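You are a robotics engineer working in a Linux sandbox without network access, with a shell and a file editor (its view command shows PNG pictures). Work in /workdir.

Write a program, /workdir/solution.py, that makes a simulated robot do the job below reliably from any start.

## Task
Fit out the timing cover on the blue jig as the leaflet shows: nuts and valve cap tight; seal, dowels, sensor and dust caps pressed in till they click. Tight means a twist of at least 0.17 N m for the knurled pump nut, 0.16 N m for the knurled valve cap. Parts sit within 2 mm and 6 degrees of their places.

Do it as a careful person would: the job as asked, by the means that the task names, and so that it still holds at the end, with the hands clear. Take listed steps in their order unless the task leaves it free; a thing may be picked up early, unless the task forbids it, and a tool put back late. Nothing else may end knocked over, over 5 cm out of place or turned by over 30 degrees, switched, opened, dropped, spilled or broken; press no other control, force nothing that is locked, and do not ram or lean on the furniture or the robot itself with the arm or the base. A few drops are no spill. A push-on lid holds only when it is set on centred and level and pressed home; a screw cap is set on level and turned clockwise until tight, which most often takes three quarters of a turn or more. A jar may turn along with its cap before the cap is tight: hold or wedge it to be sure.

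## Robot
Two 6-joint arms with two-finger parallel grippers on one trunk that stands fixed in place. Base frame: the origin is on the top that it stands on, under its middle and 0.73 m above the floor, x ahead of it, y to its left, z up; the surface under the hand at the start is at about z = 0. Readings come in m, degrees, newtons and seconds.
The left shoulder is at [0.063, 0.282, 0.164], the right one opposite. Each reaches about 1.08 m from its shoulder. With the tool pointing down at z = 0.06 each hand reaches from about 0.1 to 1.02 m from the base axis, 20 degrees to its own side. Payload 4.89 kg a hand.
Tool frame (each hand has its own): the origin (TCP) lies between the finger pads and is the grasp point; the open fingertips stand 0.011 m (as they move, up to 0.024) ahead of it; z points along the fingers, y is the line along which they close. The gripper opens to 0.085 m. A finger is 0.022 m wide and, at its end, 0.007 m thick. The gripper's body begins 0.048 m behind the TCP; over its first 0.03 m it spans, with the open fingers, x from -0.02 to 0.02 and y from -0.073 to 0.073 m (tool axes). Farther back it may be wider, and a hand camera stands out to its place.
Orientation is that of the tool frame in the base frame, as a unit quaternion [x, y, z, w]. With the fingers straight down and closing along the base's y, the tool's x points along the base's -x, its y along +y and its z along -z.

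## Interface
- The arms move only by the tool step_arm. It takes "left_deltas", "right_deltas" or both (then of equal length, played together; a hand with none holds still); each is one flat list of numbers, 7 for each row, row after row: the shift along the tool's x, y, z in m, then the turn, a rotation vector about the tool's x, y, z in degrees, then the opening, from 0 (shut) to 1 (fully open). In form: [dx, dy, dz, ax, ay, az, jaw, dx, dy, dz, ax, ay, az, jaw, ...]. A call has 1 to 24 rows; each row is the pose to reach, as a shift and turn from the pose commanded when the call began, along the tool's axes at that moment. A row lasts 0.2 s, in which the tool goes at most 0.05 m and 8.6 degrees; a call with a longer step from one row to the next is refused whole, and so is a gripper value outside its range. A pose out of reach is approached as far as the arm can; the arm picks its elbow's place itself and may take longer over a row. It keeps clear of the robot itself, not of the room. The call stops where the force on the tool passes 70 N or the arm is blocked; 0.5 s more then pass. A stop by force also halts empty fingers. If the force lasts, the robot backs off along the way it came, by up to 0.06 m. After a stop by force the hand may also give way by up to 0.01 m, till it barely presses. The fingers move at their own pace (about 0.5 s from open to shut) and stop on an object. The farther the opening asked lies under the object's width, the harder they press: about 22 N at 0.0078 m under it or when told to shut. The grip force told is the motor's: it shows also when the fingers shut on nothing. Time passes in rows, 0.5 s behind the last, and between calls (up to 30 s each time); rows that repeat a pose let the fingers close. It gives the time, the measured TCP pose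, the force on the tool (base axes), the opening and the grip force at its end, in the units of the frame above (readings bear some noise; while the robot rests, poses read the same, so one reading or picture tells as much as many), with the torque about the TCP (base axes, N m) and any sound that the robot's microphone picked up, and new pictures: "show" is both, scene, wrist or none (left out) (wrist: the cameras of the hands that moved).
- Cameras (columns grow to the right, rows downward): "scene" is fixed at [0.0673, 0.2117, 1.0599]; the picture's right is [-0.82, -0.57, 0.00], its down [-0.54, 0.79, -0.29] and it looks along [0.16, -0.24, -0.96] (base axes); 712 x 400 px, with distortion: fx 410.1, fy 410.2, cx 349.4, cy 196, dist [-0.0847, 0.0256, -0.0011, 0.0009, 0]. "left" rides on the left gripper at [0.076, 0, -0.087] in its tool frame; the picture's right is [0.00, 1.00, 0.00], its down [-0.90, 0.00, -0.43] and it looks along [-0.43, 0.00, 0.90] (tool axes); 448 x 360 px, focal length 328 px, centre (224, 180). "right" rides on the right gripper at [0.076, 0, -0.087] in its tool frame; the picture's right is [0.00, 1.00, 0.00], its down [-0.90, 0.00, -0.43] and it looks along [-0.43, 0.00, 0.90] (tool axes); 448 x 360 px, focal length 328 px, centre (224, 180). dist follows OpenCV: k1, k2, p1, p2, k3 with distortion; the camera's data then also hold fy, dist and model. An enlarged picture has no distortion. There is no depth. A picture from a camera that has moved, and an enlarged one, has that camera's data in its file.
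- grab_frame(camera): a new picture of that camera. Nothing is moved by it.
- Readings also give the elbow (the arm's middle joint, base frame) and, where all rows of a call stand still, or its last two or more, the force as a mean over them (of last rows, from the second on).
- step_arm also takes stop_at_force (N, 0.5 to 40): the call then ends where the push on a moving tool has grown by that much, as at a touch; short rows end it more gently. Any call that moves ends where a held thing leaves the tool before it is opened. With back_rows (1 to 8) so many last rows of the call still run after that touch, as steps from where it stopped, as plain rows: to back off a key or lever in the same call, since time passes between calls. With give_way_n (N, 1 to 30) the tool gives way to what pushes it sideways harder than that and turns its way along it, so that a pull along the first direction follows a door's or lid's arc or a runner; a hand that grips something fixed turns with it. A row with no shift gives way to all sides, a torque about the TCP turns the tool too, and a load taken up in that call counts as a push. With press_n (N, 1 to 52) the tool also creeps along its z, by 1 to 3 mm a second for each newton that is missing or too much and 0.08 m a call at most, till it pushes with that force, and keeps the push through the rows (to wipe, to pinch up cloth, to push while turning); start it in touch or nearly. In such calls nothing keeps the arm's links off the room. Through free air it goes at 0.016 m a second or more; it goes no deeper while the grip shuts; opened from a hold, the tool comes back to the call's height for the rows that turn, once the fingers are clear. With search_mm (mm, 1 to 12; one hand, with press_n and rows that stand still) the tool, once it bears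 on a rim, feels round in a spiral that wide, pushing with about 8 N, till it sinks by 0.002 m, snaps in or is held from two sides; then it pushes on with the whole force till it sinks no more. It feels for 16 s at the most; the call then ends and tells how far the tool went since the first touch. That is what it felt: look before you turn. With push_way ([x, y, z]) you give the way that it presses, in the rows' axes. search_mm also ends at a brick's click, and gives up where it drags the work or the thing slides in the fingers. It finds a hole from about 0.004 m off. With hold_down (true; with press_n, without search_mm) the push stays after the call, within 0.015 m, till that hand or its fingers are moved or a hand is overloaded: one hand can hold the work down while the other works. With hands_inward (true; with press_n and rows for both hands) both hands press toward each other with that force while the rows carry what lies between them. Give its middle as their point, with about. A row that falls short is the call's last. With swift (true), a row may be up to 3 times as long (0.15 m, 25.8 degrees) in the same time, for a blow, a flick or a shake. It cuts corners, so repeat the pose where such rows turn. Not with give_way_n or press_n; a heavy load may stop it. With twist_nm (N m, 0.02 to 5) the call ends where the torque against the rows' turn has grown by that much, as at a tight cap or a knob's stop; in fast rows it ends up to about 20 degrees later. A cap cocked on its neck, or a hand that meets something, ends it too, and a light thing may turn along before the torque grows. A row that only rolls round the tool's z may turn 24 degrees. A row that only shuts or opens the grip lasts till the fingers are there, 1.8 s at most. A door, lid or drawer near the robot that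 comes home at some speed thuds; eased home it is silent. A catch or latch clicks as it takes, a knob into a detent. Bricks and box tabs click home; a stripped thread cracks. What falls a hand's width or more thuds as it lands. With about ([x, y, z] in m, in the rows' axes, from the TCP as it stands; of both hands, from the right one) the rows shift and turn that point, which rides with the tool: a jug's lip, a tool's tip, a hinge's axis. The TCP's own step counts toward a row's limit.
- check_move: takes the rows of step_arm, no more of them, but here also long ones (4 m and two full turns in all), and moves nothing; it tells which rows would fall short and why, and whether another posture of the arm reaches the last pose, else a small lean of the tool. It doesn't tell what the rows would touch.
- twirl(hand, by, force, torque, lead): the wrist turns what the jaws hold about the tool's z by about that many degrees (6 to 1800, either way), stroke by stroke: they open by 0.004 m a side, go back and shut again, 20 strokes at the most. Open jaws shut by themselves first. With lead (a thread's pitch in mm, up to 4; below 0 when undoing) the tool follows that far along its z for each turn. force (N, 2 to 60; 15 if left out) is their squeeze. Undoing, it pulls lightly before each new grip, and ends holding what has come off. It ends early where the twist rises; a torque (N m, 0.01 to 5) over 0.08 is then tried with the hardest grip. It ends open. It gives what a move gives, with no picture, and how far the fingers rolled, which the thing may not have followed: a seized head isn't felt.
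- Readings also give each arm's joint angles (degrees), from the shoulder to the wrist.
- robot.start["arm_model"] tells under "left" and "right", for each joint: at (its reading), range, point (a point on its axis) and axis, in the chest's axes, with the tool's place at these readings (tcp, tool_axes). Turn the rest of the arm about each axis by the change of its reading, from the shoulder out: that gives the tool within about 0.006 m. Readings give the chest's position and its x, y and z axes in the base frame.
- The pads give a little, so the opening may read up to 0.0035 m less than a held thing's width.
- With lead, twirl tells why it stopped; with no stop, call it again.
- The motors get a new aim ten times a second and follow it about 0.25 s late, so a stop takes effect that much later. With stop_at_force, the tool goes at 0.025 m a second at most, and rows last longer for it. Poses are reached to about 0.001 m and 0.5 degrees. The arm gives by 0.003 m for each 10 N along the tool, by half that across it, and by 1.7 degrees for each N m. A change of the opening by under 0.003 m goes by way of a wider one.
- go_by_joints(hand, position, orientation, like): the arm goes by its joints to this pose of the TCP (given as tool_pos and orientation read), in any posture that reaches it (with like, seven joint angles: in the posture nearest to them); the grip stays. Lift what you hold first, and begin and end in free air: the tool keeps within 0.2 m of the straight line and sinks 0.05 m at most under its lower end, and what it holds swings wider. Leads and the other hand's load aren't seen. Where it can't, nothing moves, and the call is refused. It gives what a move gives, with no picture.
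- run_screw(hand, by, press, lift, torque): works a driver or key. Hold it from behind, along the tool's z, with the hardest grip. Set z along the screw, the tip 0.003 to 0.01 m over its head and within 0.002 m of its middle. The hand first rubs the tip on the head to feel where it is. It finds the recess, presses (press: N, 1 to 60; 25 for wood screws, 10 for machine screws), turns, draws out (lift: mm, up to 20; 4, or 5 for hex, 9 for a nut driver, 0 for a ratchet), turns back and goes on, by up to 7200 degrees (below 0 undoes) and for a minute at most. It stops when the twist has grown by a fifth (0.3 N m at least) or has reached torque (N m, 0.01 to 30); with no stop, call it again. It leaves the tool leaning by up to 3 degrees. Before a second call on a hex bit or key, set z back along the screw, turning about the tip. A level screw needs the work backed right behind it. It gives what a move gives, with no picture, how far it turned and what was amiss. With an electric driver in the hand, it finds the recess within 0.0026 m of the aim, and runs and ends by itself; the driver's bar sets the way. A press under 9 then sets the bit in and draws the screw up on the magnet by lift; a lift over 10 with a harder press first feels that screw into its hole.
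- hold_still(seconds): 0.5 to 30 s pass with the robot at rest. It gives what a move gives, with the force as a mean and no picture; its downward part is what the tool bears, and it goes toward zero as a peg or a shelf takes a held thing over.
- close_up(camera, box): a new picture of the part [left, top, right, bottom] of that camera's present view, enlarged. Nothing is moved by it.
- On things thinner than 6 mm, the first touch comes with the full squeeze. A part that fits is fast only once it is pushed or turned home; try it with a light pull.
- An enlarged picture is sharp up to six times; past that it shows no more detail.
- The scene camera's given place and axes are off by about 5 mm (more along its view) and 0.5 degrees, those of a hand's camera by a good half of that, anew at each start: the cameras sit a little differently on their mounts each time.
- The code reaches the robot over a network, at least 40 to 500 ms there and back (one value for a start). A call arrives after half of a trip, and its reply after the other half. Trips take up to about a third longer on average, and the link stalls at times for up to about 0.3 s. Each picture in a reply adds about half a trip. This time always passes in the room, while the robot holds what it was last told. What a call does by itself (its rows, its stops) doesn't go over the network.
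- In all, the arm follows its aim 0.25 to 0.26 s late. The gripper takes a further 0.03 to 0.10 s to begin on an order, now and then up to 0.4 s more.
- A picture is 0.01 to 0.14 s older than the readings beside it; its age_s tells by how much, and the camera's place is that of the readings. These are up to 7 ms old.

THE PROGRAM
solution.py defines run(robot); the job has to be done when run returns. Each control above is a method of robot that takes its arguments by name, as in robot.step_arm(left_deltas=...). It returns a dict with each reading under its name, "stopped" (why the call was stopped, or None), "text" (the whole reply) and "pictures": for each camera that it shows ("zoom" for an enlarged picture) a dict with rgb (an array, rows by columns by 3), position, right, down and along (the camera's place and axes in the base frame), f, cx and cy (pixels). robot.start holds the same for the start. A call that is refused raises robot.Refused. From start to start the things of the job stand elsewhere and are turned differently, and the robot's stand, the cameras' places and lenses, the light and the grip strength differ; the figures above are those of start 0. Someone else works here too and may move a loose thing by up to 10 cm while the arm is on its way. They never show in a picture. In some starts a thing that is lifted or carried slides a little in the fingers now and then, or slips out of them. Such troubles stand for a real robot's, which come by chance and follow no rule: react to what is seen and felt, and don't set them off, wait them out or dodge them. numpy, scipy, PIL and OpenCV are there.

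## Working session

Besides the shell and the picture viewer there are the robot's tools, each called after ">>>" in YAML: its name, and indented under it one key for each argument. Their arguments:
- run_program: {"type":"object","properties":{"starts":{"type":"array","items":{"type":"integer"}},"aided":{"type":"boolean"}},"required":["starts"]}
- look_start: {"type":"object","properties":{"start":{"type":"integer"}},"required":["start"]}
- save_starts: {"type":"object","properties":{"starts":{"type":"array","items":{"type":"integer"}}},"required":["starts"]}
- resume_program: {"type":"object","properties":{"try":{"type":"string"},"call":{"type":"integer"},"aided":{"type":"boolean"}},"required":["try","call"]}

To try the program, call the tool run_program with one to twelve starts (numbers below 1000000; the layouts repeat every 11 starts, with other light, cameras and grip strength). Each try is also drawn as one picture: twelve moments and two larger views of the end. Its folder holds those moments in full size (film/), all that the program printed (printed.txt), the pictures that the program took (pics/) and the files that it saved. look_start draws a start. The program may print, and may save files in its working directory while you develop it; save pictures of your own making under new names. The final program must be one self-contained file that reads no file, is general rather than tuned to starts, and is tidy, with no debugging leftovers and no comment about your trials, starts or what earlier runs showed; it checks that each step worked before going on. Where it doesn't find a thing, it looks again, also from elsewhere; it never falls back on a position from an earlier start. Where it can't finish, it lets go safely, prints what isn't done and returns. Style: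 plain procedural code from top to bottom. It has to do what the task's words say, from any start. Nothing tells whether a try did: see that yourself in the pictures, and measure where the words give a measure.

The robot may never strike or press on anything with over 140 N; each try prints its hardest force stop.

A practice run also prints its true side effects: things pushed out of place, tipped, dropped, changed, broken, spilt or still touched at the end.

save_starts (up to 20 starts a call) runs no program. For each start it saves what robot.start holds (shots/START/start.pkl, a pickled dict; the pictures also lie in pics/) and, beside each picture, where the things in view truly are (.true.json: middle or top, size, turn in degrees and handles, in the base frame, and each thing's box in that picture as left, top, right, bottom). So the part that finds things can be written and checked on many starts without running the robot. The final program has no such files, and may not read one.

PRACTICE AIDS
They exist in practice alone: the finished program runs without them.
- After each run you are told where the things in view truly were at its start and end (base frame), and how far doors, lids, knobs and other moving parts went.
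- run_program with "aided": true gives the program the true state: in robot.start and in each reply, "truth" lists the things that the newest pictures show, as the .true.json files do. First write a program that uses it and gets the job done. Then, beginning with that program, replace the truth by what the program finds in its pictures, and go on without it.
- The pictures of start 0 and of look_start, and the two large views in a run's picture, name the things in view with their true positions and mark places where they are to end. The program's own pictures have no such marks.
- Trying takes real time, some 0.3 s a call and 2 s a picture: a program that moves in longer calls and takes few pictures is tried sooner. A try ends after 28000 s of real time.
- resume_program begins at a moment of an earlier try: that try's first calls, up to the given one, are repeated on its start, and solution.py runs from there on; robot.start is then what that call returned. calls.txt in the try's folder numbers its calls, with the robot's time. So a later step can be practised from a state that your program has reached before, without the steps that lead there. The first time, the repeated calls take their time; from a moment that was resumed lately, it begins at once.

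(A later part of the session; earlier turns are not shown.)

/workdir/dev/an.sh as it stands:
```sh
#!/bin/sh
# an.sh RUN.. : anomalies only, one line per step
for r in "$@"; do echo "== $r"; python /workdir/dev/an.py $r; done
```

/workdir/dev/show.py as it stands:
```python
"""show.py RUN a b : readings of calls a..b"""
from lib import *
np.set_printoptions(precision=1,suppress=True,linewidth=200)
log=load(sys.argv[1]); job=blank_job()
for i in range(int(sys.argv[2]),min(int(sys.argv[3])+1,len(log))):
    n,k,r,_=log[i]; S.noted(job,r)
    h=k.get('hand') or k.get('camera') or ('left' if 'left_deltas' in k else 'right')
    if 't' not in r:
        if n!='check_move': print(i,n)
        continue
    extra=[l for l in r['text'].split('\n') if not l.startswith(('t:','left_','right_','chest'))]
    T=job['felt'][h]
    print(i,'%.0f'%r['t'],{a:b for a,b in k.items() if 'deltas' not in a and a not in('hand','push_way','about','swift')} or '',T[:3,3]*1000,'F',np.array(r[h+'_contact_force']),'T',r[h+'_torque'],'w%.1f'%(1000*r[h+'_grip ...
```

```bash
cd /workdir; cat src/50_planning.py src/55_handling.py
```

```text
# ----------------------------------------------------------------------------------------------------- planning

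def grips_on(name, band, tips, roll, pitches):
    """The ways to hold a part by a band, which may be rolled about x; at a pitch of 0 the fingers come from its top.

    Each has the tool's pose in the part's frame, and the tilt at which the hand can then put the part down.
    """
    part, shape = PARTS[name], shape_of(name)
    width, low, high = np.array(band) * MM
    centre = about(shape["middle"], turn(X, roll)) @ shift((low + high) / 2 * Z)
    line = moved(centre, np.linspace(low - high, high - low, 50)[:, None] / 2 * Z)
    for pitch, aside, deeper in itertools.product(pitches, (0, 4, -4, 8, -8), np.arange(-15, 19, 1.5)):
        ends = centre @ turn(Y, pitch) @ DOWN @ shift((aside * MM, 0, (low + high) / 2 + (deeper - tips) * MM))
        x, _, z = moved(inverse(ends), line).T
        contact = ((abs(x) < FINGER[0][0]) & (z < -1.5 * MM * abs(ends[0, 2]))).mean() * (high - low) / MM
        x, y, z = moved(inverse(ends), shape["surface"][:3000]).T
        fouled = ((abs(x) < FINGER[0][0] + MM) & (z < MM) & (abs(y) > width / 2 + 0.7 * MM)).any()
        if contact > 2 and not fouled and z.min() > -FINGER[2][2] and (pitch or deeper <= 0):
            tilts = [tilt for tilt in (0, part.get("rights", 0)) if angle_between(ends[:3, 2], -Z) - tilt < STEEP]
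            cost = 0.3 * max(9 - contact, 0) ** 2 + 0.15 * abs(deeper) + 0.4 * abs(aside)
            yield dict(tool=ends @ shift(-tips_ahead(width) * Z), width=width, pitch=pitch,
                       tilt=min(tilts, default=part.get("lies", 90)), cost=cost + 0.2 * abs(pitch) + 6 * bool(pitch))


@functools.cache
def grips_of(name):
    """The ways to hold a part, the best first. Those by its spare band, or end to end, serve only to move it."""
    part, height = PARTS[name], shape_of(name)["height"] / MM
    half = max(part["band"][0] / 2, 5)
    holds = [(0, part["band"], part["tips"], 0, PITCHES),
             (35, (height, height / 2 - half, height / 2 + half), height / 2 - 4, 90, [0])]
    if "spare" in part:
        holds.append((20, part["spare"], 3, 0, PITCHES))
    return sorted((dict(grip, cost=grip["cost"] + cost, seats=cost == grip["tilt"] == 0)
                   for cost, *hold in holds for grip in grips_on(name, *hold)), key=cost_of)


def cost_of(option):
    return option["cost"]


def handiest(options, joints):
    """Stances with the way to them from some joint angles counted into their cost, the best first."""
    return sorted((dict(stance, cost=stance["cost"] + effort(joints, stance["joints"]) / 2) for stance in options),
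                  key=cost_of)


def was_refused(job, joints):
    return any(effort(joints, other) < 0.2 for other in job["refused"])


def cramping(maps, points):
    """The cost of how near some points come to anything; infinite where they touch."""
    cells = cells_of(points)
    return next((cost for cost, heights in maps if (points[:, 2] > heights[cells] + 0.7 * MM).all()), math.inf)


def stances(job, hand, name, frame, grip, maps):
    """The turns about a frame's z at which the hand can reach in with a grip that is given in that frame."""
    width, found = grip["width"], {}
    closed = hand_points(round(width, 3))
    openings = [(width + 14 * MM, 0), (width + 5 * MM, 3)]
    if PARTS[name].get("polished") and abs(frame[2, 2]) < 0.9:
        openings.append((width + 26 * MM, -1))
    for azimuth in PARTS[name].get("azimuths", range(0, 360, 10)):
        tool = frame @ turn(Z, azimuth) @ grip["tool"]
        lean = angle_between(tool[:3, 2], -Z)
        joints = joints_for(hand, tool) if lean < STEEP else None
        if not in_range(joints) or cramping(maps[-1:], moved(tool, closed)) == math.inf or was_refused(job, joints):
            continue
        costs = {}
        for opening, cost in openings:
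            points = hand_points(round(opening, 3))
            swept = np.vstack([closed] + [points - back * Z for back in (0, 0.01, 0.025, 0.045)])
            costs[opening] = cost + cramping(maps, moved(tool, swept)) + 0.1 * lean
        opening = min(costs, key=costs.get)
        points = hand_points(round(opening, 3))
        if costs[opening] < math.inf and is_clear(job, hand, tool, points, maps[-1][1]):
            found[azimuth] = dict(hand=hand, tool=tool, hover=tool @ shift(-0.045 * Z), joints=joints, opening=opening,
                                  cost=costs[opening] + 0.6 * max(30 - body_gap(job, hand, tool, points) / MM, 0))
    return found


def free_spots(job, hand, name, near):
    """A few bare, flat places, handy for a hand, where a part can be put down."""
    flat = cv2.morphologyEx(with_parts(job["fixed"], job["loose"]), cv2.MORPH_GRADIENT, np.ones((3, 3))) == 0
    points = bench_points(job)
    reach = np.linalg.norm(points - moved(MIRROR[hand], ARM_BASE), axis=1)
    handy = (reach > 0.28) & (reach < 0.7) & (abs(points[:, 0] - 0.35) < 0.18) & (points[:, 2] < 16 * MM)
    room = handy * cv2.distanceTransform(np.uint8(flat), cv2.DIST_L2, 5)[cells_of(points)] * MM
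    roomy = handy & (room >= min(shape_of(name)["radius"] + 30 * MM, room.max() - 5 * MM))
    spots = []
    for point in sorted(points[roomy], key=functools.partial(distance, near)):
        if len(spots) < 5 and all(distance(point, spot) > 0.08 for spot in spots):
            spots.append(point)
    return spots


def seat_of(job, hand, place):
    return job["cover"][hand] @ shift(np.array(place) * MM)


def seat_stances(job, hand, name, place, grip, maps):
    """The stances in which a grip brings a part to its seat, or as near above it as the part may be let go.

    "stroke" tells by how many degrees the hand can go on clockwise round the seat.
    """
    part, seat = PARTS[name], seat_of(job, hand, place)
    for drop in range(0, part["drop"] + 1):
        found = stances(job, hand, name, shift(drop * MM * Z) @ seat, grip, maps)
        for azimuth, stance in found.items():
            stroke = next((more for more in range(0, 150, 10) if (azimuth - more - 10) % 360 not in found), 150)
            stance.update(seat=seat, drop=drop * MM, stroke=stroke,
                          hover=shift((part["travel"] - drop + 8) * MM * Z) @ stance["tool"])
            stance["cost"] += 0.4 * abs(grip["pitch"]) + 0.1 * (150 - stroke) * (part["fix"] == "screw")
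        if part["fix"] == "screw":
            found = {azimuth: stance for azimuth, stance in found.items() if stance["stroke"] > 30}
        if found:
            return found
    return {}


def resting(name, grip):
    """How a grip puts a part down on the origin: upright or, if that takes too much lean, tilted or on its side."""
    attitude = turn(np.cross(grip["tool"][:3, 2], -Z), grip["tilt"])
    points = moved(attitude, shape_of(name)["surface"][:3000])
    return shift(-np.r_[points[:, :2].mean(0), points[:, 2].min()]) @ attitude


def bench_stances(job, hand, name, spots, grip, maps):
    """The stances in which a grip puts a part down at the first of some spots that allows it."""
    for spot in spots:
        found = stances(job, hand, name, shift(spot), dict(grip, tool=resting(name, grip) @ grip["tool"]), maps)
        if found:
            return {azimuth: dict(stance, spot=spot, hover=shift(0.02 * Z) @ stance["tool"])
                    for azimuth, stance in found.items()}
    return {}


def with_way_on(job, hand, name, spot, grip, puts, maps):
    """Those stances for laying a part on its side at a spot from which it can next be stood up, even if it rolls."""
    azimuths = set()
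    for pitch, rolled in itertools.product(PITCHES, range(0, 360, 90)):
        lying = resting(name, grip) @ turn(Z, rolled)
        grips = [dict(other, tool=lying @ other["tool"]) for other in grips_of(name)
                 if other["pitch"] == pitch and other["tilt"] < STEEP]
        for other in grips:
            if moved(other["tool"], hand_points(round(other["width"], 3)))[:, 2].min() > 1.5 * MM:
                azimuths.update(stances(job, hand, name, shift(spot), other, maps))
                break
    leeway = {azimuth: min([50] + [abs(more) for more in range(-40, 41, 10) if (azimuth + more) % 360 not in azimuths])
              for azimuth in puts}
    return {azimuth: dict(put, cost=put["cost"] - 0.2 * leeway[azimuth])
            for azimuth, put in puts.items() if leeway[azimuth] > 20}


def room_maps(job, part):
    """Height maps of all but one part, ever less widened, each with the cost of needing to come that near."""
    heights = with_parts(job["fixed"], without(job["loose"], [part]))
    return [(cost, cv2.dilate(heights, cv2.getStructuringElement(cv2.MORPH_ELLIPSE, (2 * room + 1,) * 2)))
            for room, cost in ((5, 0), (3, 2), (2, 5), (1, 12))]


def least_seating_cost(job, name, place, maps):
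    """The cost of seating a part that can be gripped in any way."""
    least = math.inf
    for grip, hand in itertools.product(grips_of(name), job["hands"]):
        if grip["cost"] + 0.5 * abs(grip["pitch"]) < least and grip["seats"]:
            least = min([least] + [grip["cost"] + stance["cost"]
                                   for stance in seat_stances(job, hand, name, place, grip, maps).values()])
    return least


def plans_for(job, part, place):
    """Stances for taking a part, the best first, each with the stances ("puts") for setting it down from that grip.

    It goes to its place on the cover or, if it has none or is better gripped anew, on to the bench.
    """
    name, maps, joints = part["name"], room_maps(job, part), job["joints"]
    job = dict(job, joints=dict.fromkeys(HANDS, PARKED), loose=without(job["loose"], [part]))
    least, plans, best = least_seating_cost(job, name, place, maps) if place else 0, [], math.inf
    poses = [part["pose"]] + [upended(name, part["pose"])] * PARTS[name].get("reversible", False)
    spots = {hand: free_spots(job, hand, name, part["pose"][:3, 3]) for hand in job["hands"]}
    for grip, hand, pose in itertools.product(grips_of(name), nearest_hands(job, part["pose"][:3, 3]), poses):
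        detour = least + 14 * bool(place) + 25 * (grip["tilt"] > STEEP and pose[2, 2] > -0.5)
        if grip["cost"] + min(0.5 * abs(grip["pitch"]), detour) > best or best <= least + 3:
            continue
        takes = stances(job, hand, name, pose, grip, maps)
        ways = [(0, seat_stances(job, hand, name, place, grip, maps))] if takes and place and grip["seats"] else []
        if takes and grip["cost"] + detour < best:
            ways.append((detour, bench_stances(job, hand, name, spots[hand], grip, maps)))
        for (azimuth, stance), (cost, puts) in itertools.product(takes.items(), ways):
            puts = handiest([put for turned, put in puts.items()
                             if "seat" not in put or (turned - azimuth) % PARTS[name].get("repeat", 10) == 0],
                            stance["joints"])
            if puts:
                cost += grip["cost"] + stance["cost"] + puts[0]["cost"] + 6 * (hand != part["hand"])
                cost += 0.3 * effort(joints[hand], stance["joints"])
                plans.append(dict(stance, grip=grip, pose=pose, puts=puts, cost=cost))
                best = min(best, cost)
    return sorted(plans, key=cost_of)


# ----------------------------------------------------------------------------------------------------- handling

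def over(job, hand, tool, way=Z):
    """The nearest pose in free air that lies some way up from a pose."""
    points = moved(tool, riding_points(job, hand))
    rises = (rise for rise in np.arange(5, 150, 4) * MM if gap_under(job["airspace"], points + rise * way) > MM)
    return shift(next(rises, 0.15) * way) @ tool


def approach(job, options):
    """Brings a hand to hover at the first of some stances that the robot accepts; gives that stance, or None."""
    patience = len(job["refused"]) + 8
    for stance in options:
        hand, hover = stance["hand"], stance["hover"]
        if len(job["refused"]) < patience and not was_refused(job, stance["joints"]):
            job["jaw"][use(job, hand)] = 0 if job["held"][hand] else stance["opening"]
            entry = max((over(job, hand, hover, way) for way in (Z, -hover[:3, 2])),
                        key=functools.partial(elbow_room, job, hand))
            path = route(job, hand, entry, [hover, stance["tool"]])
            if path:
                return stance if follow(job, hand, path) and not creep(job, hand, hover) else None
            job["refused"].append(stance["joints"])
    return None


def elbow_room(job, hand, tool):
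    return min(body_gap(job, hand, tool, riding_points(job, hand)), 4 * BODY_MARGIN)


def withdraw(job, hand, back):
    """Draws the tool back a little and then into free air, upward or along itself; False if something held it."""
    tool, paths = job["tool"][hand], []
    for share, way in [(1, Z)] + [(share, -tool[:3, 2]) for share in (1, 0.3, 0)]:
        clear = shift(share * back) @ tool
        paths.append(straight(tool, clear, 4 * MM) + straight(clear, over(job, hand, clear, way)))
    paths[:2] = sorted(paths[:2], key=lambda path: -elbow_room(job, hand, path[-1]))
    for path in paths:
        if min(elbow_room(job, hand, pose) for pose in path) == 4 * BODY_MARGIN or can_follow(job, hand, path):
            break
    return not play(job, hand, path[:MAX_ROWS], stop_at_force=12)["stopped"]


def shut(job, hand, tool):
    """Shuts the fingers on a part at a pose of the tool, so that they meet it softly; False if they do not hold it."""
    job["jaw"][hand] = 0
    play(job, hand, [tool] * 4, [job["grip"]["width"] + 3 * MM, job["grip"]["width"] - 1.5 * MM])
    return has_hold(job, hand)


def has_hold(job, hand):
    return job["jaw"][hand] == 0 and abs(job["width"][hand] + MM - job["grip"]["width"]) < 3.5 * MM


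def let_go(job, hand, opening):
    """Opens the fingers and draws the hand away from what they held."""
    if job["held"][hand] and not has_hold(job, hand):
        print(f"The {job['held'][hand]['name']} slipped out of the fingers.")
    job["held"][hand] = None
    set_jaw(job, hand, opening)
    withdraw(job, hand, -0.025 * job["tool"][hand][:3, 2])


def pick_up(job, part, plan):
    """From where it hovers, the hand takes a part and lifts it into free air; False if it does not hold it then."""
    hand, name, job["grip"] = plan["hand"], part["name"], plan["grip"]
    middle, radius = middle_of(name, plan["pose"]), shape_of(name)["radius"]
    patches = patches_of([take_view(job, hand, middle, radius + 10 * MM)], middle, radius + 10 * MM, radius / 40)
    pose = fit_pose(name, plan["pose"], patches, job["fixed"], (4, 3, 2, 2),
                    (plan["pose"], np.diag([1 / MM, 1 / MM, 50 / MM, 3000, 3000, 100])))
    tool = pose @ inverse(plan["pose"]) @ plan["tool"]
    if likeness(name, pose, patches, job["fixed"]) < 0.55 * part["score"]:
        return False
    if not creep(job, hand, tool) and shut(job, hand, tool):
        offset = (inverse(job["felt"][hand]) @ tool)[:3, 3] * (1, 0, 1)
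        job["held"][hand] = dict(name=name, pose=shift(offset) @ inverse(tool) @ pose)
        job["loose"] = without(job["loose"], [part])
        chart(job)
        if withdraw(job, hand, 0.02 * Z) and has_hold(job, hand):
            return True
        job["loose"].append(part)
        chart(job)
        if has_hold(job, hand):
            creep(job, hand, tool, 5 * MM, 2)
    if job["width"][hand] > 3 * MM:
        job["refused"].append(plan["joints"])
    let_go(job, hand, plan["opening"])
    return False


def take(job, part, place):
    """Picks a part up by the best plan that the robot accepts; gives that plan, or None if the part is not in hand."""
    for _ in range(3):
        plans = plans_for(job, part, place)
        plan = approach(job, plans)
        if plan:
            return plan if pick_up(job, part, plan) else None
        if not plans:
            part["hemmed in"] = True
            break
    return None


def put_down(job, plan):
    """Sets the held part down at a bare place; if it has slipped out of the fingers, notes where to look for it."""
    hand, held = plan["hand"], job["held"][plan["hand"]]
    name, grip, put = held["name"], dict(plan["grip"]), None
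    if not grip["tilt"]:
        grip["tool"] = inverse(held["pose"])
    for picky, spot in itertools.product((True, False), free_spots(job, hand, name, job["tool"][hand][:3, 3])):
        if has_hold(job, hand) and not put:
            maps = room_maps(job, None)
            puts = bench_stances(job, hand, name, [spot], grip, maps)
            if picky and grip["tilt"] > STEEP:
                puts = with_way_on(job, hand, name, spot, grip, puts, maps)
            put = approach(job, handiest(puts.values(), job["joints"][hand]))
    if has_hold(job, hand):
        tool = job["tool"][hand]
        rest = put["tool"] if put else shift(-gap_under(job["fixed"], moved(tool, riding_points(job, hand))) * Z) @ tool
        creep(job, hand, shift(-8 * MM * Z) @ rest, 14 * MM, 2)
        job["loose"].append(dict(name=name, pose=job["tool"][hand] @ held["pose"], score=1.0))
        chart(job)
    job["last seen"][name] = job["tool"][hand][:3, 3]
    let_go(job, hand, (put or plan)["opening"])


def check_hold(job, hand):
    """Looks how the held part sits between the fingers and notes it; False if it had better be gripped anew.

    The fingers' pads leave it free to slide, to swing about the line between them and, if round, to turn on its axis.
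    """
    held = job["held"][hand]
    name, radius = held["name"], shape_of(held["name"])["radius"]
    middle = middle_of(name, job["felt"][hand] @ held["pose"])
    view = take_view(job, hand, middle, radius + 10 * MM)
    coarse, sharp = (patches_of([view], middle, radius + 20 * MM, radius / count) for count in (30, 90))
    (x, y, z), axis = view["tool"][:3, :3].T, (view["tool"] @ held["pose"])[:3, 2]
    firmness = np.zeros((6, 6))
    firmness[:3, :3] = x / MM, 10 * y / MM, 3 * z / MM
    firmness[3:, 3:] = 300 * np.cross(y, axis), 20 * y, (300 if "azimuths" in PARTS[name] else 6) * axis
    fits = []
    for slide, swung in ((0, 0), (3, 0), (-3, 0), (0, 16), (0, -16)):
        guess = view["tool"] @ shift(slide * MM * X) @ about(0.018 * Z, turn(Y, swung)) @ held["pose"]
        pose = fit_pose(name, guess, coarse, job["fixed"], (3, 3, 2, 2), (guess, firmness))
        pose = fit_pose(name, pose, sharp, job["fixed"], (5, 4, 3, 2, 2), (guess, firmness))
        score = likeness(name, pose, coarse, job["fixed"]) + 0.1 * (slide == swung == 0)
        fits.append((score, inverse(view["tool"]) @ pose))
    score, pose = max(fits, key=lambda fit: fit[0])
    _say("hold", score, (middle_of(name, pose) - middle_of(name, held["pose"])) * 1000, np.degrees(rotation_of(pose @ inverse(held["pose"]))))
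    measured = "holes" in PARTS[name] and score > PROVEN
    steady = (distance(middle_of(name, pose), middle_of(name, held["pose"])) < 1.8 * MM
              and angle_between(pose[:3, 2], held["pose"][:3, 2]) < 4)
    if measured or score > LIKELY and not steady:
        held["pose"] = pose
    return measured or steady and score > CHANCE


def push_down(job, hand, force, **options):
    """Presses straight down with a force."""
    play(job, hand, [job["tool"][hand]] * 6, press_n=force, push_way=(-job["tool"][hand][2, :3]).tolist(), **options)


def set_in(job, hand, put):
    """Lowers the held part into its seat; False if it stays out.

    Where it catches, it is lifted and tried again a little to one side, and then the tool feels round for the way in.
    """
    name, held = job["held"][hand]["name"], job["held"][hand]["pose"]
    part, pose = PARTS[name], put["tool"] @ held
    seated = shift((put["seat"] - pose)[:3, 3]) @ about(pose[:3, 3], swing(pose[:3, 2], Z)) @ put["tool"]
    seated = put["seat"] @ inverse(held) if "holes" in part else seated
    stop = put["drop"] + part["proud"] * MM
    for count in range(part["tries"] + 2):
        goal = shift(moved(turn(Z, 137.5 * count), 0.35 * MM * math.sqrt(count) * X)) @ seated
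        creep(job, hand, shift((part["travel"] + 3) * MM * Z) @ goal, force=10 if count else 3)
        creep(job, hand, shift((stop if put["drop"] else stop - 3 * MM) * Z) @ goal, 1.0, 3)
        _say("stop", (job["felt"][hand] - shift(stop * Z) @ seated)[:3, 3] * 1000)
        if count >= part["tries"] and has_hold(job, hand) and (job["felt"][hand] - seated)[2, 3] > stop + SLACK:
            push_down(job, hand, 10, search_mm=3)
            _say("searched", (job["felt"][hand] - shift(stop * Z) @ seated)[:3, 3] * 1000)
        if not has_hold(job, hand) or (job["felt"][hand] - seated)[2, 3] < stop + SLACK:
            return True
    return False


def screw_home(job, hand, put):
    """Turns a part clockwise on its thread, stroke by stroke, till it twice resists the twist; False if it does not."""
    start, pace = shift((job["felt"][hand] - put["tool"])[2, 3] * Z) @ put["tool"], 7.5
    for _ in range(3600 // put["stroke"]):
        if not has_hold(job, hand):
            break
        stroke = [shift(-LEAD * angle / 360 * Z) @ about(put["seat"][:3, 3], turn(Z, -angle)) @ start
                  for angle in np.arange(pace, put["stroke"] + 1, pace)[:20]]
        stopped = play(job, hand, stroke, twist_nm=TIGHT + np.clip(job["load"][hand][5], 0, 0.15))["stopped"]
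        resisted = "torque" in (stopped or "")
        if resisted and pace < 2:
            return True
        done = angle_between(start[:3, 1], job["tool"][hand][:3, 1])
        start = shift(max(-LEAD * done / 360, (put["tool"] - start)[2, 3]) * Z) @ start
        job["jaw"][hand] = put["opening"]
        play(job, hand, [job["tool"][hand]] * 2 + stroke[:int(done / pace)][::-1] + [start] * 2)
        shut(job, hand, start)
        pace = 1.5 if resisted else 7.5
    return False


def has_clicked(job):
    return [sound for sound in job["heard"] if sound in ("snap", "pop")][-1:] == ["snap"]


def feel_top(job, hand, name, puts):
    """Touches a part in its seat with the fingertips and presses it home if need be; gives how high it then stands."""
    part, shape, options = PARTS[name], shape_of(name), []
    opening, pressed = part["probe"] * MM, part["fix"] == "press"
    for put in puts:
        tool = shift(moved(put["seat"], shape["height"] * Z) - put["tool"][:3, 3]) @ put["tool"]
        x, y, z = moved(inverse(tool) @ put["seat"], shape["surface"]).T
        under = (abs(x) < FINGER[0][0]) & (abs(y) > opening / 2) & (abs(y) < opening / 2 + FINGER[0][1])
        tool = tool @ shift((z[under].min() - tips_ahead(opening)) * Z)
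        options.append(dict(put, tool=tool, hover=shift((part["travel"] + 6) * MM * Z) @ tool, opening=opening))
    stance = approach(job, handiest(options, job["joints"][hand]))
    if not stance:
        withdraw(job, hand, 0.01 * Z)
        return math.inf
    creep(job, hand, shift((3 if pressed else -4) * MM * Z) @ stance["tool"], 8 * MM, 3)
    for force in (25, 35, 45) if pressed else (10,):
        excess = (job["felt"][hand] - stance["tool"])[2, 3]
        _say("top", excess * 1000)
        if (excess > SLACK or pressed and not has_clicked(job)) and -3 * MM < excess < (9 if pressed else 4) * MM:
            push_down(job, hand, force)
            play(job, hand, straight(job["tool"][hand], shift((force / 2 + 3) * MM * Z) @ job["felt"][hand], 4 * MM))
            creep(job, hand, shift(-4 * MM * Z) @ stance["tool"], 8 * MM, 3)
    excess = (job["felt"][hand] - stance["tool"])[2, 3]
    withdraw(job, hand, 0.01 * Z)
    return excess


def make_fast(job, hand, name, put, puts):
    """Screws or presses home the part in its seat, lets go and feels whether it is in; False if not, or not fast."""
    fix = PARTS[name]["fix"]
    for tries_left in (2, 1, 0):
        tight = fix != "screw" or screw_home(job, hand, put)
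        let_go(job, hand, put["opening"])
        excess = feel_top(job, hand, name, puts)
        if abs(excess) < 2 * MM and tight and (fix != "press" or has_clicked(job)):
            return True
        on_thread = fix == "screw" and -2 * MM < excess < (PARTS[name]["proud"] + 2) * MM
        put = approach(job, puts) if on_thread and tries_left else None
        if not put:
            break
        if not creep(job, hand, shift(excess * Z) @ put["tool"]):
            shut(job, hand, job["tool"][hand])
    return False


def install(job, plan, fussy):
    """Carries the held part to its seat, makes it fast and checks it; False if it is not in and fast after that.

    While fussy, it does not set in a part that has slid in the fingers. One that has slipped out right over its seat
    may have gone in all the same.
    """
    hand, name = plan["hand"], job["held"][plan["hand"]]["name"]
    put, job["heard"] = approach(job, plan["puts"]), []
    part = dict(name=name, pose=plan["puts"][0]["seat"], score=1.0)
    if not has_hold(job, hand):
        if distance((job["tool"][hand] @ job["held"][hand]["pose"])[:2, 3], part["pose"][:2, 3]) > 5 * MM:
            return False
    elif not put or not check_hold(job, hand) and fussy:
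        return False
    elif not set_in(job, hand, put):
        withdraw(job, hand, PARTS[name]["travel"] * MM * Z)
        check_hold(job, hand)
        return False
    job["loose"].append(part)
    chart(job)
    if not make_fast(job, hand, name, put or plan["puts"][0], plan["puts"]):
        return False
    job["fitted"].append(part)
    job["loose"] = [other for other in job["loose"] if other["name"] in still_needed(job) and not overlap(part, other)]
    chart(job)
    return True
```

```bash
cd /workdir; dev/an.sh 018_start303 018_start304 018_start309 018_start310 | cut -c1-420
```

```text
== 018_start303
survey chk*15 spot15 | GUIDE@131 put spot1 i1.00T90 NOPLAN force ends NOPLAN spot0 spot1 i0.98T90 NOPLAN spot0 spot1 i0.94T90 NOPLAN fit_stepFAIL@250 | LINER@250 i0.64T26 . | ROTOR@284 put spot4 i0.63T118 benchR-75w14t38c44 force rights put . | FLANGE@368 .*3 S | PISTON@402 put spot2 i0.65T100 NOPLAN force spare benchR0w42t100c80 put i0.76T100 benchL-52w8t0c54 put .*2 | SPRING@504 put spot2 . | DOWEL@563 thud@581 put
== 018_start304
survey spot15 | GUIDE@119 put spot1 i0.95T14 NOPLAN spot0 spot5 i0.95T14 NOPLAN spot0 spot5 i0.94T14 NOPLAN fit_stepFAIL@252 | ROTOR@280 put spot1 . | PISTON@368 put spot1 i0.79T68 benchR-60w19t21c74 force spare put . | SPRING@465 put spot1 spot2 spot9*2 fit_stepFAIL@684 | SENSOR@684 thud@706 put spot1 i0.71T98 benchL0w43t98c77 force ends put i0.66T98 benchL-52w20t0c48 put . S last flange [0.78, 0.77, 0.8, 0.78] last
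== 018_start309
survey spot15 | GUIDE@100 put spot1 .*2 | LINER@167 i0.60T18 . | ROTOR@196 put spot3 inspNone*3 spot6 inspNone*5 spot12 inspNone*5 spot12 inspNone*5 fit_stepFAIL@517 | FLANGE@517 .*3 S | PISTON@553 thud@572 put spot2 inspNone*2 spot5 inspNone*7 spot11 inspNone*6 spot13 i0.57T180 NOPLAN force rights NOPLAN inspNone*2 spot1 inspNone*6 spot6 inspNone*8 spot11 inspNone*6 spot14 inspNone*9 fit_stepFAIL@1307 | SPRING@1307 
== 018_start310
survey spot15 | GUIDE@115 put spot2 planL-15w25t0c30 .*2 | LINER@175 i0.73T32 . | ROTOR@206 put spot1 inspNone*5 spot6 inspNone*5 spot12 inspNone*5 spot12 inspNone*5 fit_stepFAIL@564 | PISTON@593 put spot3 .*3 S | DOWEL@672 put . S | SENSOR@722 planL-30w20t0c33 put spot1 i0.62T98 NOPLAN force ends NOPLAN spot0 inspNone*3 spot3 i0.60T98 NOPLAN spot0 inspNone*3 spot3 i0.60T98 NOPLAN fit_stepFAIL@878 last guide [0.83, 0
```

```bash
cd /workdir; dev/an.sh 018_start303 018_start309 | cut -c380-1500; cat dev/x6.py; cat dev/t8.py; cat dev/pic.py
```

```text
@504 put spot2 . | DOWEL@563 thud@581 put check_holdFAIL@602 installFAIL@602 put i0.81T91 benchR0w26t90c78 force ends put i0.99T91 benchR45w12t0c43 put check_holdFAIL@667 installFAIL@667 put i0.91T90 benchR75w12t90c63 put i0.91T90 benchR-45w12t0c43 <the held thing left the tool>@707 put spot1 i0.78T90 NOPLAN spot0 inspNone*5 spot3 i0.85T89 NOPLAN inspNone spot0 inspNone i0.80T89 benchR0w26t90c103 pick_upFAIL@850 i0.77T90 NOPLAN fit_stepFAIL@856 last flange [0.79, 0.71] last spring [0.61, 0.56]

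spNone*9 fit_stepFAIL@1307 | SPRING@1307 thud@1324 put File "solution.py", line 2189, in run try: (globals().get('_dev') or _run)(_Rec(robot)) ~~~~~~~~~~~~~~~~~~~~~~~~~~~~~~~^^^^^^^^^^^^^ File "solution.py", line 2229, in _dev for step in chosen: fit_step(job,*step) ~~~~~~~~^^^^^^^^^^^ File "solution.py", line 2185, in fit_step t('FAILED',name); job['fitted'].append(dict(name='dowel',pose=shift((.7,1.3,0)),score=1.)) ~~~~^^^^^^^^^^^^^^^^ File "solution.py", line 2152, in g r=f(*a,**k) File "solution.py", line 2071, in fit_step part = find(job, name) File "solution.py", line 1526, in find spots = survey(job, wanted)[PARTS[name]["colour"]] if len(wanted) else [] ~~~~~~^^^^^^^^^^^^^ File "solution.py", line 1468, in survey sweep(job, hand, own, views) ~~~~~^^^^^^^^^^^^^^^^^^^^^^^ File "solution.py", line 1424, in sweep views.append(take_view(job, hand)) ~~~~~~~~~^^^^^^^^^^^ File "solution.py", line 1317, in take_view picture = call(job, "grab_frame", camera=hand)["pictures"][hand] ~~~~^^^^^^^^^^^^^^^^^^^^^^^^^^^^^^^^ File "solution.py", line 498, in call reply = noted(job, getattr(job["robot"], control)(**a

# practice only: lets each part fall once and then insists on an unusual grip, to exercise the recovery
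def _dev(robot):
    global pick_up,plans_for,grips_of
    rng=np.random.default_rng(int(np.asarray(robot.start['pictures']['scene']['rgb']).sum()))
    chosen=[STEPS[k] for k in (1,2,3,4,7)+tuple(sorted(rng.choice((8,10,12,13),2,replace=False)))]
    STEPS[:]=chosen+[s for s in STEPS if s not in chosen]
    real,done,force,plans,grips=pick_up,{'pump liner','pump flange'},set(),plans_for,grips_of
    def plans_for(job,part,place):
        global grips_of
        name=part['name']
        if name in force and place and part['pose'][2,2]<.5:
            force.discard(name); kind=rng.choice(['rights','spare','ends'] if name=='valve piston' else ['rights','rights','spare'] if name=='pump rotor' else ['ends'])
            w={'rights':PARTS[name]['band'][0],'spare':PARTS[name].get('spare',[0])[0],'ends':shape_of(name)['height']*1000}[kind]
            some=[g for g in grips(name) if g['seats'] and abs(g['pitch'])<20 or abs(g['width']*1000-w)<.01 and g['tilt'] and (kind!='rights' or g['tilt']<56)]
            grips_of=lambda n:some
            try: out=plans(job,part,place)
            finally: grips_of=grips
            _say('note force',kind)
            if out: return out
        return plans(job,part,place)
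    def pick_up(job,part,plan):
        ok=real(job,part,plan); name,hand=part['name'],plan['hand']
        if ok and name not in done and 'seat' in plan['puts'][0]:
            done.add(name); force.add(name); at=job['tool'][hand]
            for _ in range(16):
                a=rng.uniform(0,6.3); axis=(np.cos(a),np.sin(a),0); t=rng.uniform(30,45)
                if name=='chain guide': axis=at[:3,0]*rng.choice((-1,1)); t=rng.uniform(62,80)
                if name=='pump rotor': t=rng.uniform(55,70)
                if travel(job,hand,over(job,hand,about(at[:3,3],turn(Z,rng.uniform(-90,90)*(_>2))@turn(axis,t))@at)): break
            set_jaw(job,hand,plan['grip']['width']+.025); play(job,hand,[job['tool'][hand]]*3)
            if name=='chain guide': play(job,hand,[job['tool'][hand]@shift((0,0,-.05))]*3,swift=True)
            set_jaw(job,hand,0); _say('DROPPED',name,job['tool'][hand]); put_down(job,plan); return False
        return ok
    job=new_job(robot)
    if get_to_know(job):
        for step in chosen: fit_step(job,*step)
    job['fitted']=[p for p in job['fitted'] if p['pose'][1,3]<1.2]; print('missed',out_of_place(job))
    for hand in HANDS: park(job,hand)
_LIMIT=2100
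"""t8.py RUN:call ... replans from the state before a plans_for event"""
from lib import *
def state(run,call,name='plans_for'):
    e=[e for e in events(run) if e[0]==name and e[2]>=call][0]; job=e[3]; job['load']=job.get('load') or {h:np.zeros(6) for h in S.HANDS}
    job['ground']=S.ground_map(job['station'],job['boards']); S.chart(job); return job,e
def show(job,part,place):
    t=time.time(); plans=S.plans_for(job,part,place); t=time.time()-t
    if not plans: return print(part['name'],'NO PLAN',f'{t:.0f}s')
    p=plans[0]; q=p['puts'][0]
    print(f"{part['name']} T{tilt(part['pose']):.0f} {p['hand']} pitch {p['grip']['pitch']} w{p['grip']['width']*1000:.0f} tilt{p['grip']['tilt']} grip {p['grip']['cost']:.0f} lean {S.angle_between(p['tool'][:3,2],-S.Z):.0f} open {p['opening']*1000:.0f} gap {S.body_gap(job,p['hand'],p['tool'],S.hand_points(.03))*1000:.0f} put {q['cost']:.0f} {'seat' if 'seat' in q else np.round(q['spot']*1000)} total {p['cost']:.0f} n{len(plans)} {t:.0f}s"); return p
if __name__=='__main__':
  for spec in sys.argv[1:]:
    run,call=spec.replace('_','_start').split(':'); job,e=state(run,int(call)); part,place=e[4]
    part=min(job['loose'],key=lambda p:S.distance(p['pose'][:3,3],part['pose'][:3,3])); print(spec,end=' '); p=show(job,part,place)
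"""pic.py RUN:a-b ... : pictures taken in those calls -> pics/a.png"""
from lib import *
from e2 import grid
ims=[]; logs={}
for spec in sys.argv[1:]:
    run,rng=spec.split(':'); a,b=map(int,(rng.split('-')*2)[:2]); run=run.replace('_','_start') if 'start' not in run else run
    if run not in logs: logs={run:load(run)}
    for i in range(a,b+1):
        for p in (logs[run][i][2].get('pictures') or {}).values():
            im=cv2.resize(np.uint8(p['rgb']),(300,241),interpolation=cv2.INTER_AREA); cv2.putText(im,f'{run[9:]}:{i}',(3,14),0,.45,(255,255,0),1); ims.append(im)
grid(ims,min(5,len(ims)),'a')
```

```bash
cd /workdir; python dev/show.py 018_start303 131 180 | cut -c1-220 | head -60; python dev/show.py 018_start304 119 170 | cut -c1-220 | head -50
```

```text
131 grab_frame
133 194  [ 257.9 -771.8  366.5] F [ 0.2 -1.  -0.1] T [0.0, -0.01, 0.01] w85.3 j6 0 right joints allow a turn about the tool's z of: [170.0, -170.0]
135 197  [282.  456.8  99.9] F [ 0.6 -0.7  1. ] T [0.0, 0.03, 0.0] w85.4 j6 10 left joints allow a turn about the tool's z of: [180.0, -160.0]
136 close_up
138 201  [305.7 428.9  94.1] F [0.  0.4 0.2] T [0.01, -0.01, -0.01] w85.4 j6 138 left joints allow a turn about the tool's z of: [310.0, -30.0]
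139 close_up
141 208  [288.5 460.5  86.4] F [ 0.6 -0.6  0.3] T [-0.02, 0.0, -0.02] w38.8 j6 4 left joints allow a turn about the tool's z of: [180.0, -170.0]
142 210 {'stop_at_force': 4} [285.7 458.2  70.4] F [ 0.7 -0.6  0.3] T [-0.01, 0.03, 0.0] w38.8 j6 4 left joints allow a turn about the tool's z of: [180.0, -170.0]
143 close_up
144 214 {'stop_at_force': 4} [278.3 449.   26.3] F [ 0.6 -0.9 -0.2] T [0.0, 0.01, 0.02] w38.8 j6 4 left joints allow a turn about the tool's z of: [180.0, -170.0]
145 216  [278.3 449.   26.3] F [ 0.3 -0.2 -0.3] T [-0.03, 0.04, 0.01] w24.9 j6 4 left joints allow a turn about the tool's z of: [180.0, -170.0]
147 221 {'stop_at_force': 12} [286.9 459.1  98.1] F [-0.7 -0.1  0.6] T [0.01, 0.0, -0.01] w24.9 j6 4 left joints allow a turn about the tool's z of: [180.0, -170.0]
149 224  [286.8 459.  122.3] F [ 0.1 -0.2 -0.6] T [0.02, 0.01, -0.04] w24.9 j6 56 left joints allow a turn about the tool's z of: [230.0, -110.0]
150 226  [286.7 459.1 122.3] F [-0.9 -0.4 -0.5] T [0.0, -0.03, 0.0] w49.6 j6 56 left joints allow a turn about the tool's z of: [230.0, -110.0]
151 227  [286.7 459.1 122.3] F [ 0.3 -0.6 -1. ] T [-0.02, 0.0, 0.0] w49.6 j6 56 left joints allow a turn about the tool's z of: [230.0, -110.0]
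152 228  [325.4 435.5 140. ] F [ 0.8  0.4 -0.9] T [0.03, 0.0, 0.02] w49.6 j6 58 left joints allow a turn about the tool's z of: [230.0, -110.0]
153 230  [325.4 435.5 139.9] F [-0.1  0.4  0.3] T [0.0, -0.03, 0.0] w0.2 j6 58 left joints allow a turn about the tool's z of: [230.0, -110.0]
154 231  [325.4 435.5 139.9] F [-0.2  0.3  0.5] T [0.0, 0.0, -0.01] w38.9 j6 58 left joints allow a turn about the tool's z of: [230.0, -110.0]
155 234 {'stop_at_force': 12} [345.5 422.1 155.8] F [0.4 0.4 0.3] T [-0.01, 0.01, 0.01] w38.9 j6 59 left joints allow a turn about the tool's z of: [230.0, -110.0]
156 236  [345.5 422.2 155.7] F [ 1.6 -0.4  0.3] T [0.0, -0.01, 0.02] w85.0 j6 60 left joints allow a turn about the tool's z of: [230.0, -110.0]
158 240  [358.4 341.8 205.8] F [-0.5  0.2  0.3] T [0.0, 0.01, 0.0] w85.0 j6 127 left joints allow a turn about the tool's z of: [300.0, -40.0]
159 grab_frame
161 242  [383.  499.4 206.2] F [1.6 0.8 0. ] T [0.04, 0.01, 0.02] w85.0 j6 145 left joints allow a turn about the tool's z of: [320.0, -30.0]
162 grab_frame
164 245  [481.8 400.1 205.4] F [0.4 0.4 0.2] T [-0.01, 0.02, -0.01] w85.0 j6 165 left joints allow a turn about the tool's z of: [340.0, -10.0]
165 grab_frame
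167 249  [304.9 540.4  94.2] F [-0.5  0.7 -0.3] T [-0.02, 0.02, -0.01] w85.0 j6 136 left joints allow a turn about the tool's z of: [310.0, -30.0]
168 close_up
170 253  [270.6 531.  100.8] F [-0.5 -0.7  0.2] T [0.0, 0.02, 0.0] w85.0 j6 38 left joints allow a turn about the tool's z of: [210.0, -130.0]
171 close_up
172 256  [270.6 531.  100.8] F [ 0.9  0.1 -0.2] T [0.0, -0.01, -0.01] w85.0 j6 38 left joints allow a turn about the tool's z of: [210.0, -130.0]
174 259  [299.8 512.  221.1] F [-0.7 -0.4 -1. ] T [0.0, 0.0, -0.01] w85.0 j6 26 left joints allow a turn about the tool's z of: [200.0, -150.0]
175 grab_frame
177 261  [299.5 416.9 205.4] F [0.1 0.1 0.3] T [0.02, 0.04, 0.0] w85.0 j6 62 left joints allow a turn about the tool's z of: [230.0, -110.0]
178 grab_frame
179 265  [299.6 416.9 205.4] F [-0.1  0.  -0.1] T [-0.01, 0.0, 0.03] w85.0 j6 62 left joints allow a turn about the tool's z of: [230.0, -110.0]
119 grab_frame
121 171  [484.8 115.6 116.5] F [-0.3  0.3  0. ] T [0.0, 0.01, 0.01] w85.5 j6 141 left joints allow a turn about the tool's z of: [310.0, -30.0]
122 close_up
124 174  [449.1  96.8 108. ] F [-0.4 -0.9  0.1] T [0.03, 0.02, -0.02] w85.5 j6 71 left joints allow a turn about the tool's z of: [240.0, -100.0]
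125 close_up
127 181  [475.1 119.7  91.7] F [-0.5  1.3 -0.3] T [-0.02, 0.0, 0.0] w38.7 j6 -88 left joints allow a turn about the tool's z of: [80.0, -260.0]
128 183 {'stop_at_force': 4} [475.6 120.6  86.3] F [ 0.1 -0.4 -0.8] T [0.02, -0.02, 0.01] w38.7 j6 -88 left joints allow a turn about the tool's z of: [80.0, -260.0]
129 close_up
130 186 {'stop_at_force': 4} [476.4 120.6  42. ] F [-0.9 -0.1 -0.2] T [-0.01, 0.04, -0.01] w38.7 j6 -88 left joints allow a turn about the tool's z of: [80.0, -260.0]
131 188  [476.5 120.5  42.2] F [-1.1 -0.3  2.9] T [0.02, 0.04, 0.0] w24.9 j6 -88 left joints allow a turn about the tool's z of: [80.0, -260.0]
132 191 {'stop_at_force': 12} [476.  120.7  99.1] F [ 0.3  1.2 -1. ] T [0.04, 0.01, -0.02] w24.9 j6 -88 left joints allow a turn about the tool's z of: [80.0, -260.0]
134 195  [476.9 119.5 112.4] F [ 0.4 -0.6  0.1] T [0.01, -0.03, 0.01] w24.9 j6 -88 left joints allow a turn about the tool's z of: [80.0, -260.0]
135 197  [476.9 119.5 112.3] F [-0.3 -0.5  0.3] T [0.0, 0.0, 0.02] w49.4 j6 -88 left joints allow a turn about the tool's z of: [80.0, -260.0]
136 198  [476.9 119.6 112.3] F [0.2 0.8 0.6] T [0.03, 0.01, 0.0] w49.4 j6 -88 left joints allow a turn about the tool's z of: [80.0, -260.0]
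137 199  [434.  133.  133.2] F [0.3 0.3 0.3] T [-0.02, 0.01, -0.05] w49.4 j6 -88 left joints allow a turn about the tool's z of: [80.0, -260.0]
138 201  [434.  133.  133.1] F [-0.5  0.6 -0.1] T [-0.01, -0.01, 0.04] w0.0 j6 -88 left joints allow a turn about the tool's z of: [80.0, -260.0]
139 202  [434.  133.1 133.1] F [-0.4  1.2  0.2] T [0.02, 0.01, -0.02] w39.1 j6 -88 left joints allow a turn about the tool's z of: [80.0, -260.0]
140 205 {'stop_at_force': 12} [411.8 141.5 149.6] F [0.9 0.1 0.7] T [-0.07, 0.0, -0.01] w39.1 j6 -88 left joints allow a turn about the tool's z of: [80.0, -260.0]
141 206  [411.9 141.5 149.6] F [ 1.4 -0.3 -0.2] T [-0.03, 0.01, 0.0] w85.3 j6 -88 left joints allow a turn about the tool's z of: [80.0, -260.0]
143 210  [387.2 101.5 220.8] F [-0.2 -0.6 -0.1] T [0.01, 0.0, -0.02] w85.3 j6 -148 left joints allow a turn about the tool's z of: [20.0, -320.0]
144 grab_frame
146 213  [483.  101.  206.9] F [ 1.   0.2 -0.8] T [0.0, 0.02, 0.0] w85.3 j6 -159 left joints allow a turn about the tool's z of: [10.0, -330.0]
147 grab_frame
149 216  [355.   96.5 210.6] F [-0.8  0.  -0.3] T [0.02, -0.03, -0.01] w85.3 j6 -12 left joints allow a turn about the tool's z of: [160.0, -180.0]
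150 218  [318.5 101.2 206.5] F [-0.8  0.4 -0.4] T [-0.01, 0.01, -0.03] w85.3 j6 33 left joints allow a turn about the tool's z of: [200.0, -140.0]
151 grab_frame
153 222  [518.4 135.9 113.5] F [-0.4 -0.5 -0.3] T [-0.01, 0.01, -0.01] w85.3 j6 37 left joints allow a turn about the tool's z of: [210.0, -130.0]
154 close_up
156 225  [507.2 169.4 107.2] F [ 0.5 -0.5  0. ] T [0.01, 0.0, 0.0] w85.3 j6 -51 left joints allow a turn about the tool's z of: [120.0, -220.0]
157 close_up
158 228  [507.2 169.4 107.2] F [ 0.1 -1.1  0.3] T [-0.01, 0.0, 0.0] w85.3 j6 -51 left joints allow a turn about the tool's z of: [120.0, -220.0]
160 231  [441.9 158.5 204.5] F [-0.2  0.2 -0.9] T [0.02, 0.04, -0.02] w85.3 j6 -29 left joints allow a turn about the tool's z of: [140.0, -200.0]
161 grab_frame
163 233  [501.  282.  205.5] F [ 0.2 -0.3 -0.7] T [0.02, 0.01, 0.01] w85.3 j6 -92 left joints allow a turn about the tool's z of: [80.0, -260.0]
164 grab_frame
165 244  [501.1 281.9 205.5] F [-0.8  0.5  0.2] T [-0.01, 0.02, 0.02] w85.3 j6 -92 left joints allow a turn about the tool's z of: [80.0, -260.0]
167 248  [400.5 283.  205. ] F [0.9 0.8 0.8] T [-0.05, -0.02, 0.0] w85.3 j6 -92 left joints allow a turn about the tool's z of: [80.0, -260.0]
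168 grab_frame
170 250  [502.1 383.3 204.7] F [ 0.2 -0.2 -0.3] T [0.01, 0.02, -0.01] w85.3 j6 -105 left joints allow a turn about the tool's z of: [70.0, -280.0]
```

```bash
cd /workdir/dev; python pic.py 018_303:159-171 018_304:144-157 018_303:707-740 018_303:838-852
```

```text
(no output)
```

View /workdir/pics/a.png

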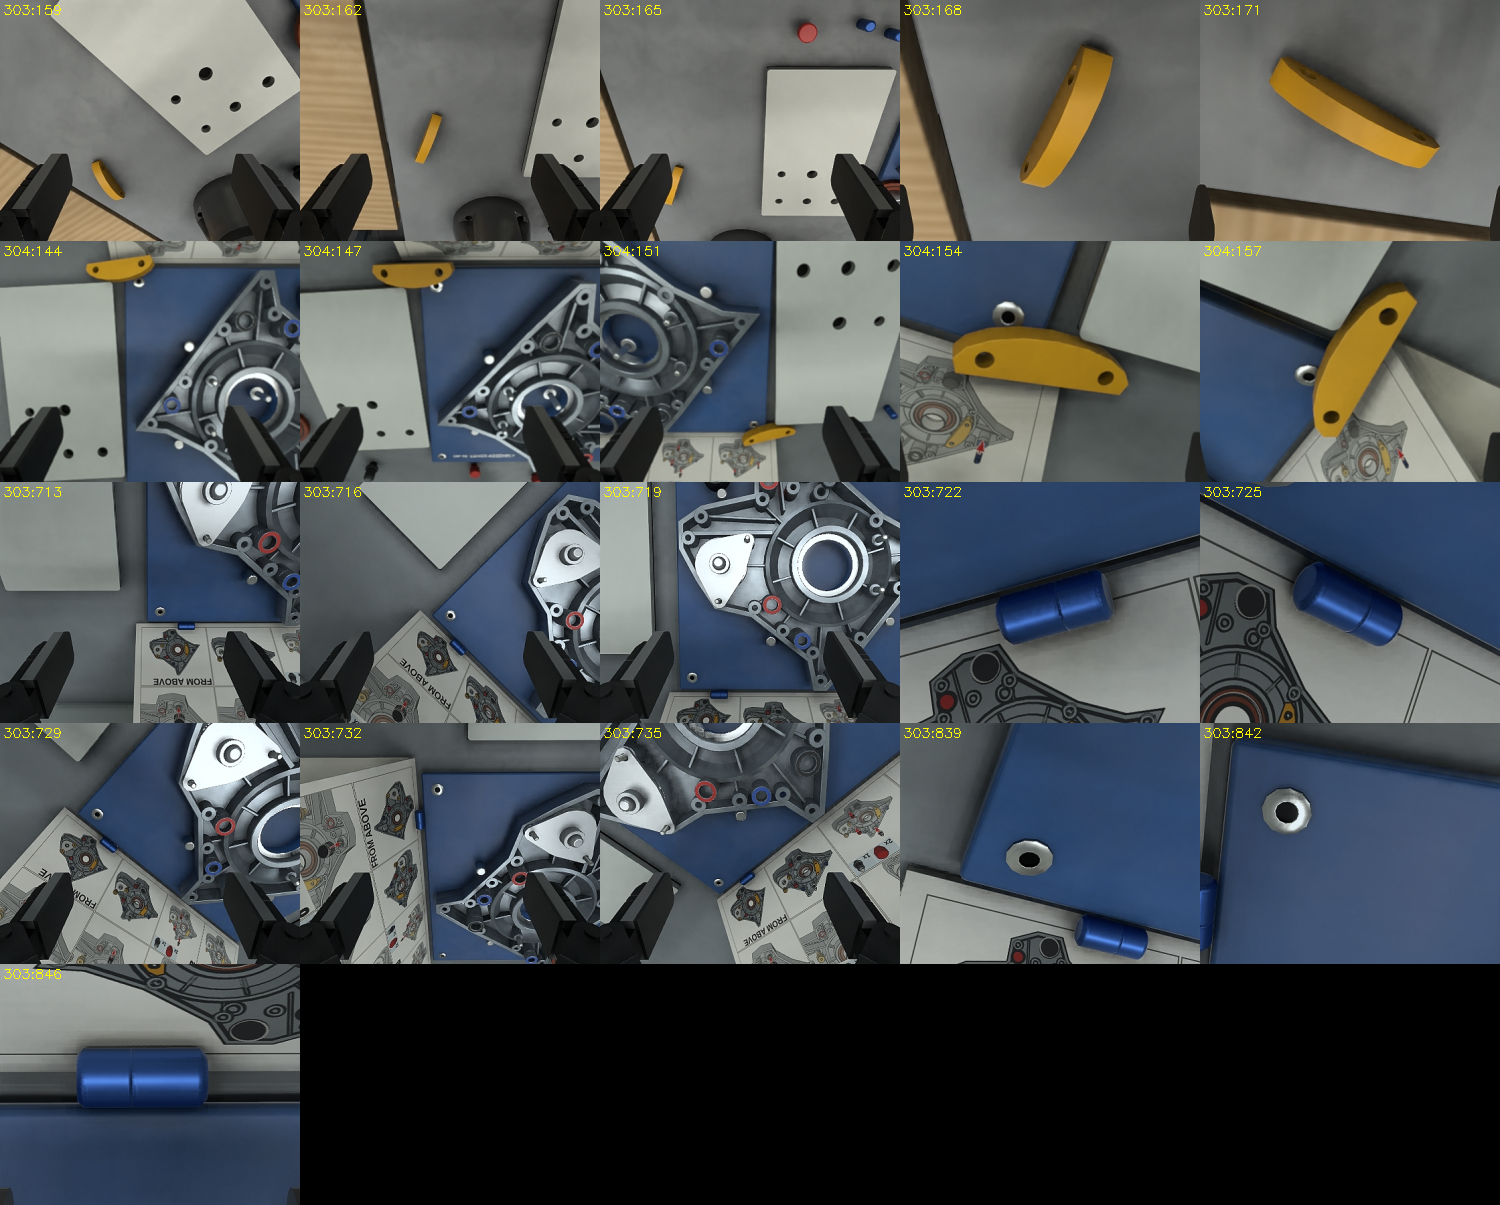

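```bash
cd /workdir/dev; python pic.py 018_303:585-700; grep -n "" ../runs/018_start303/printed.txt | sed -n '/ 56[0-9] /,/ 72[0-9] /p' | cut -c1-200 | head -80
```

```text
(no output)
```

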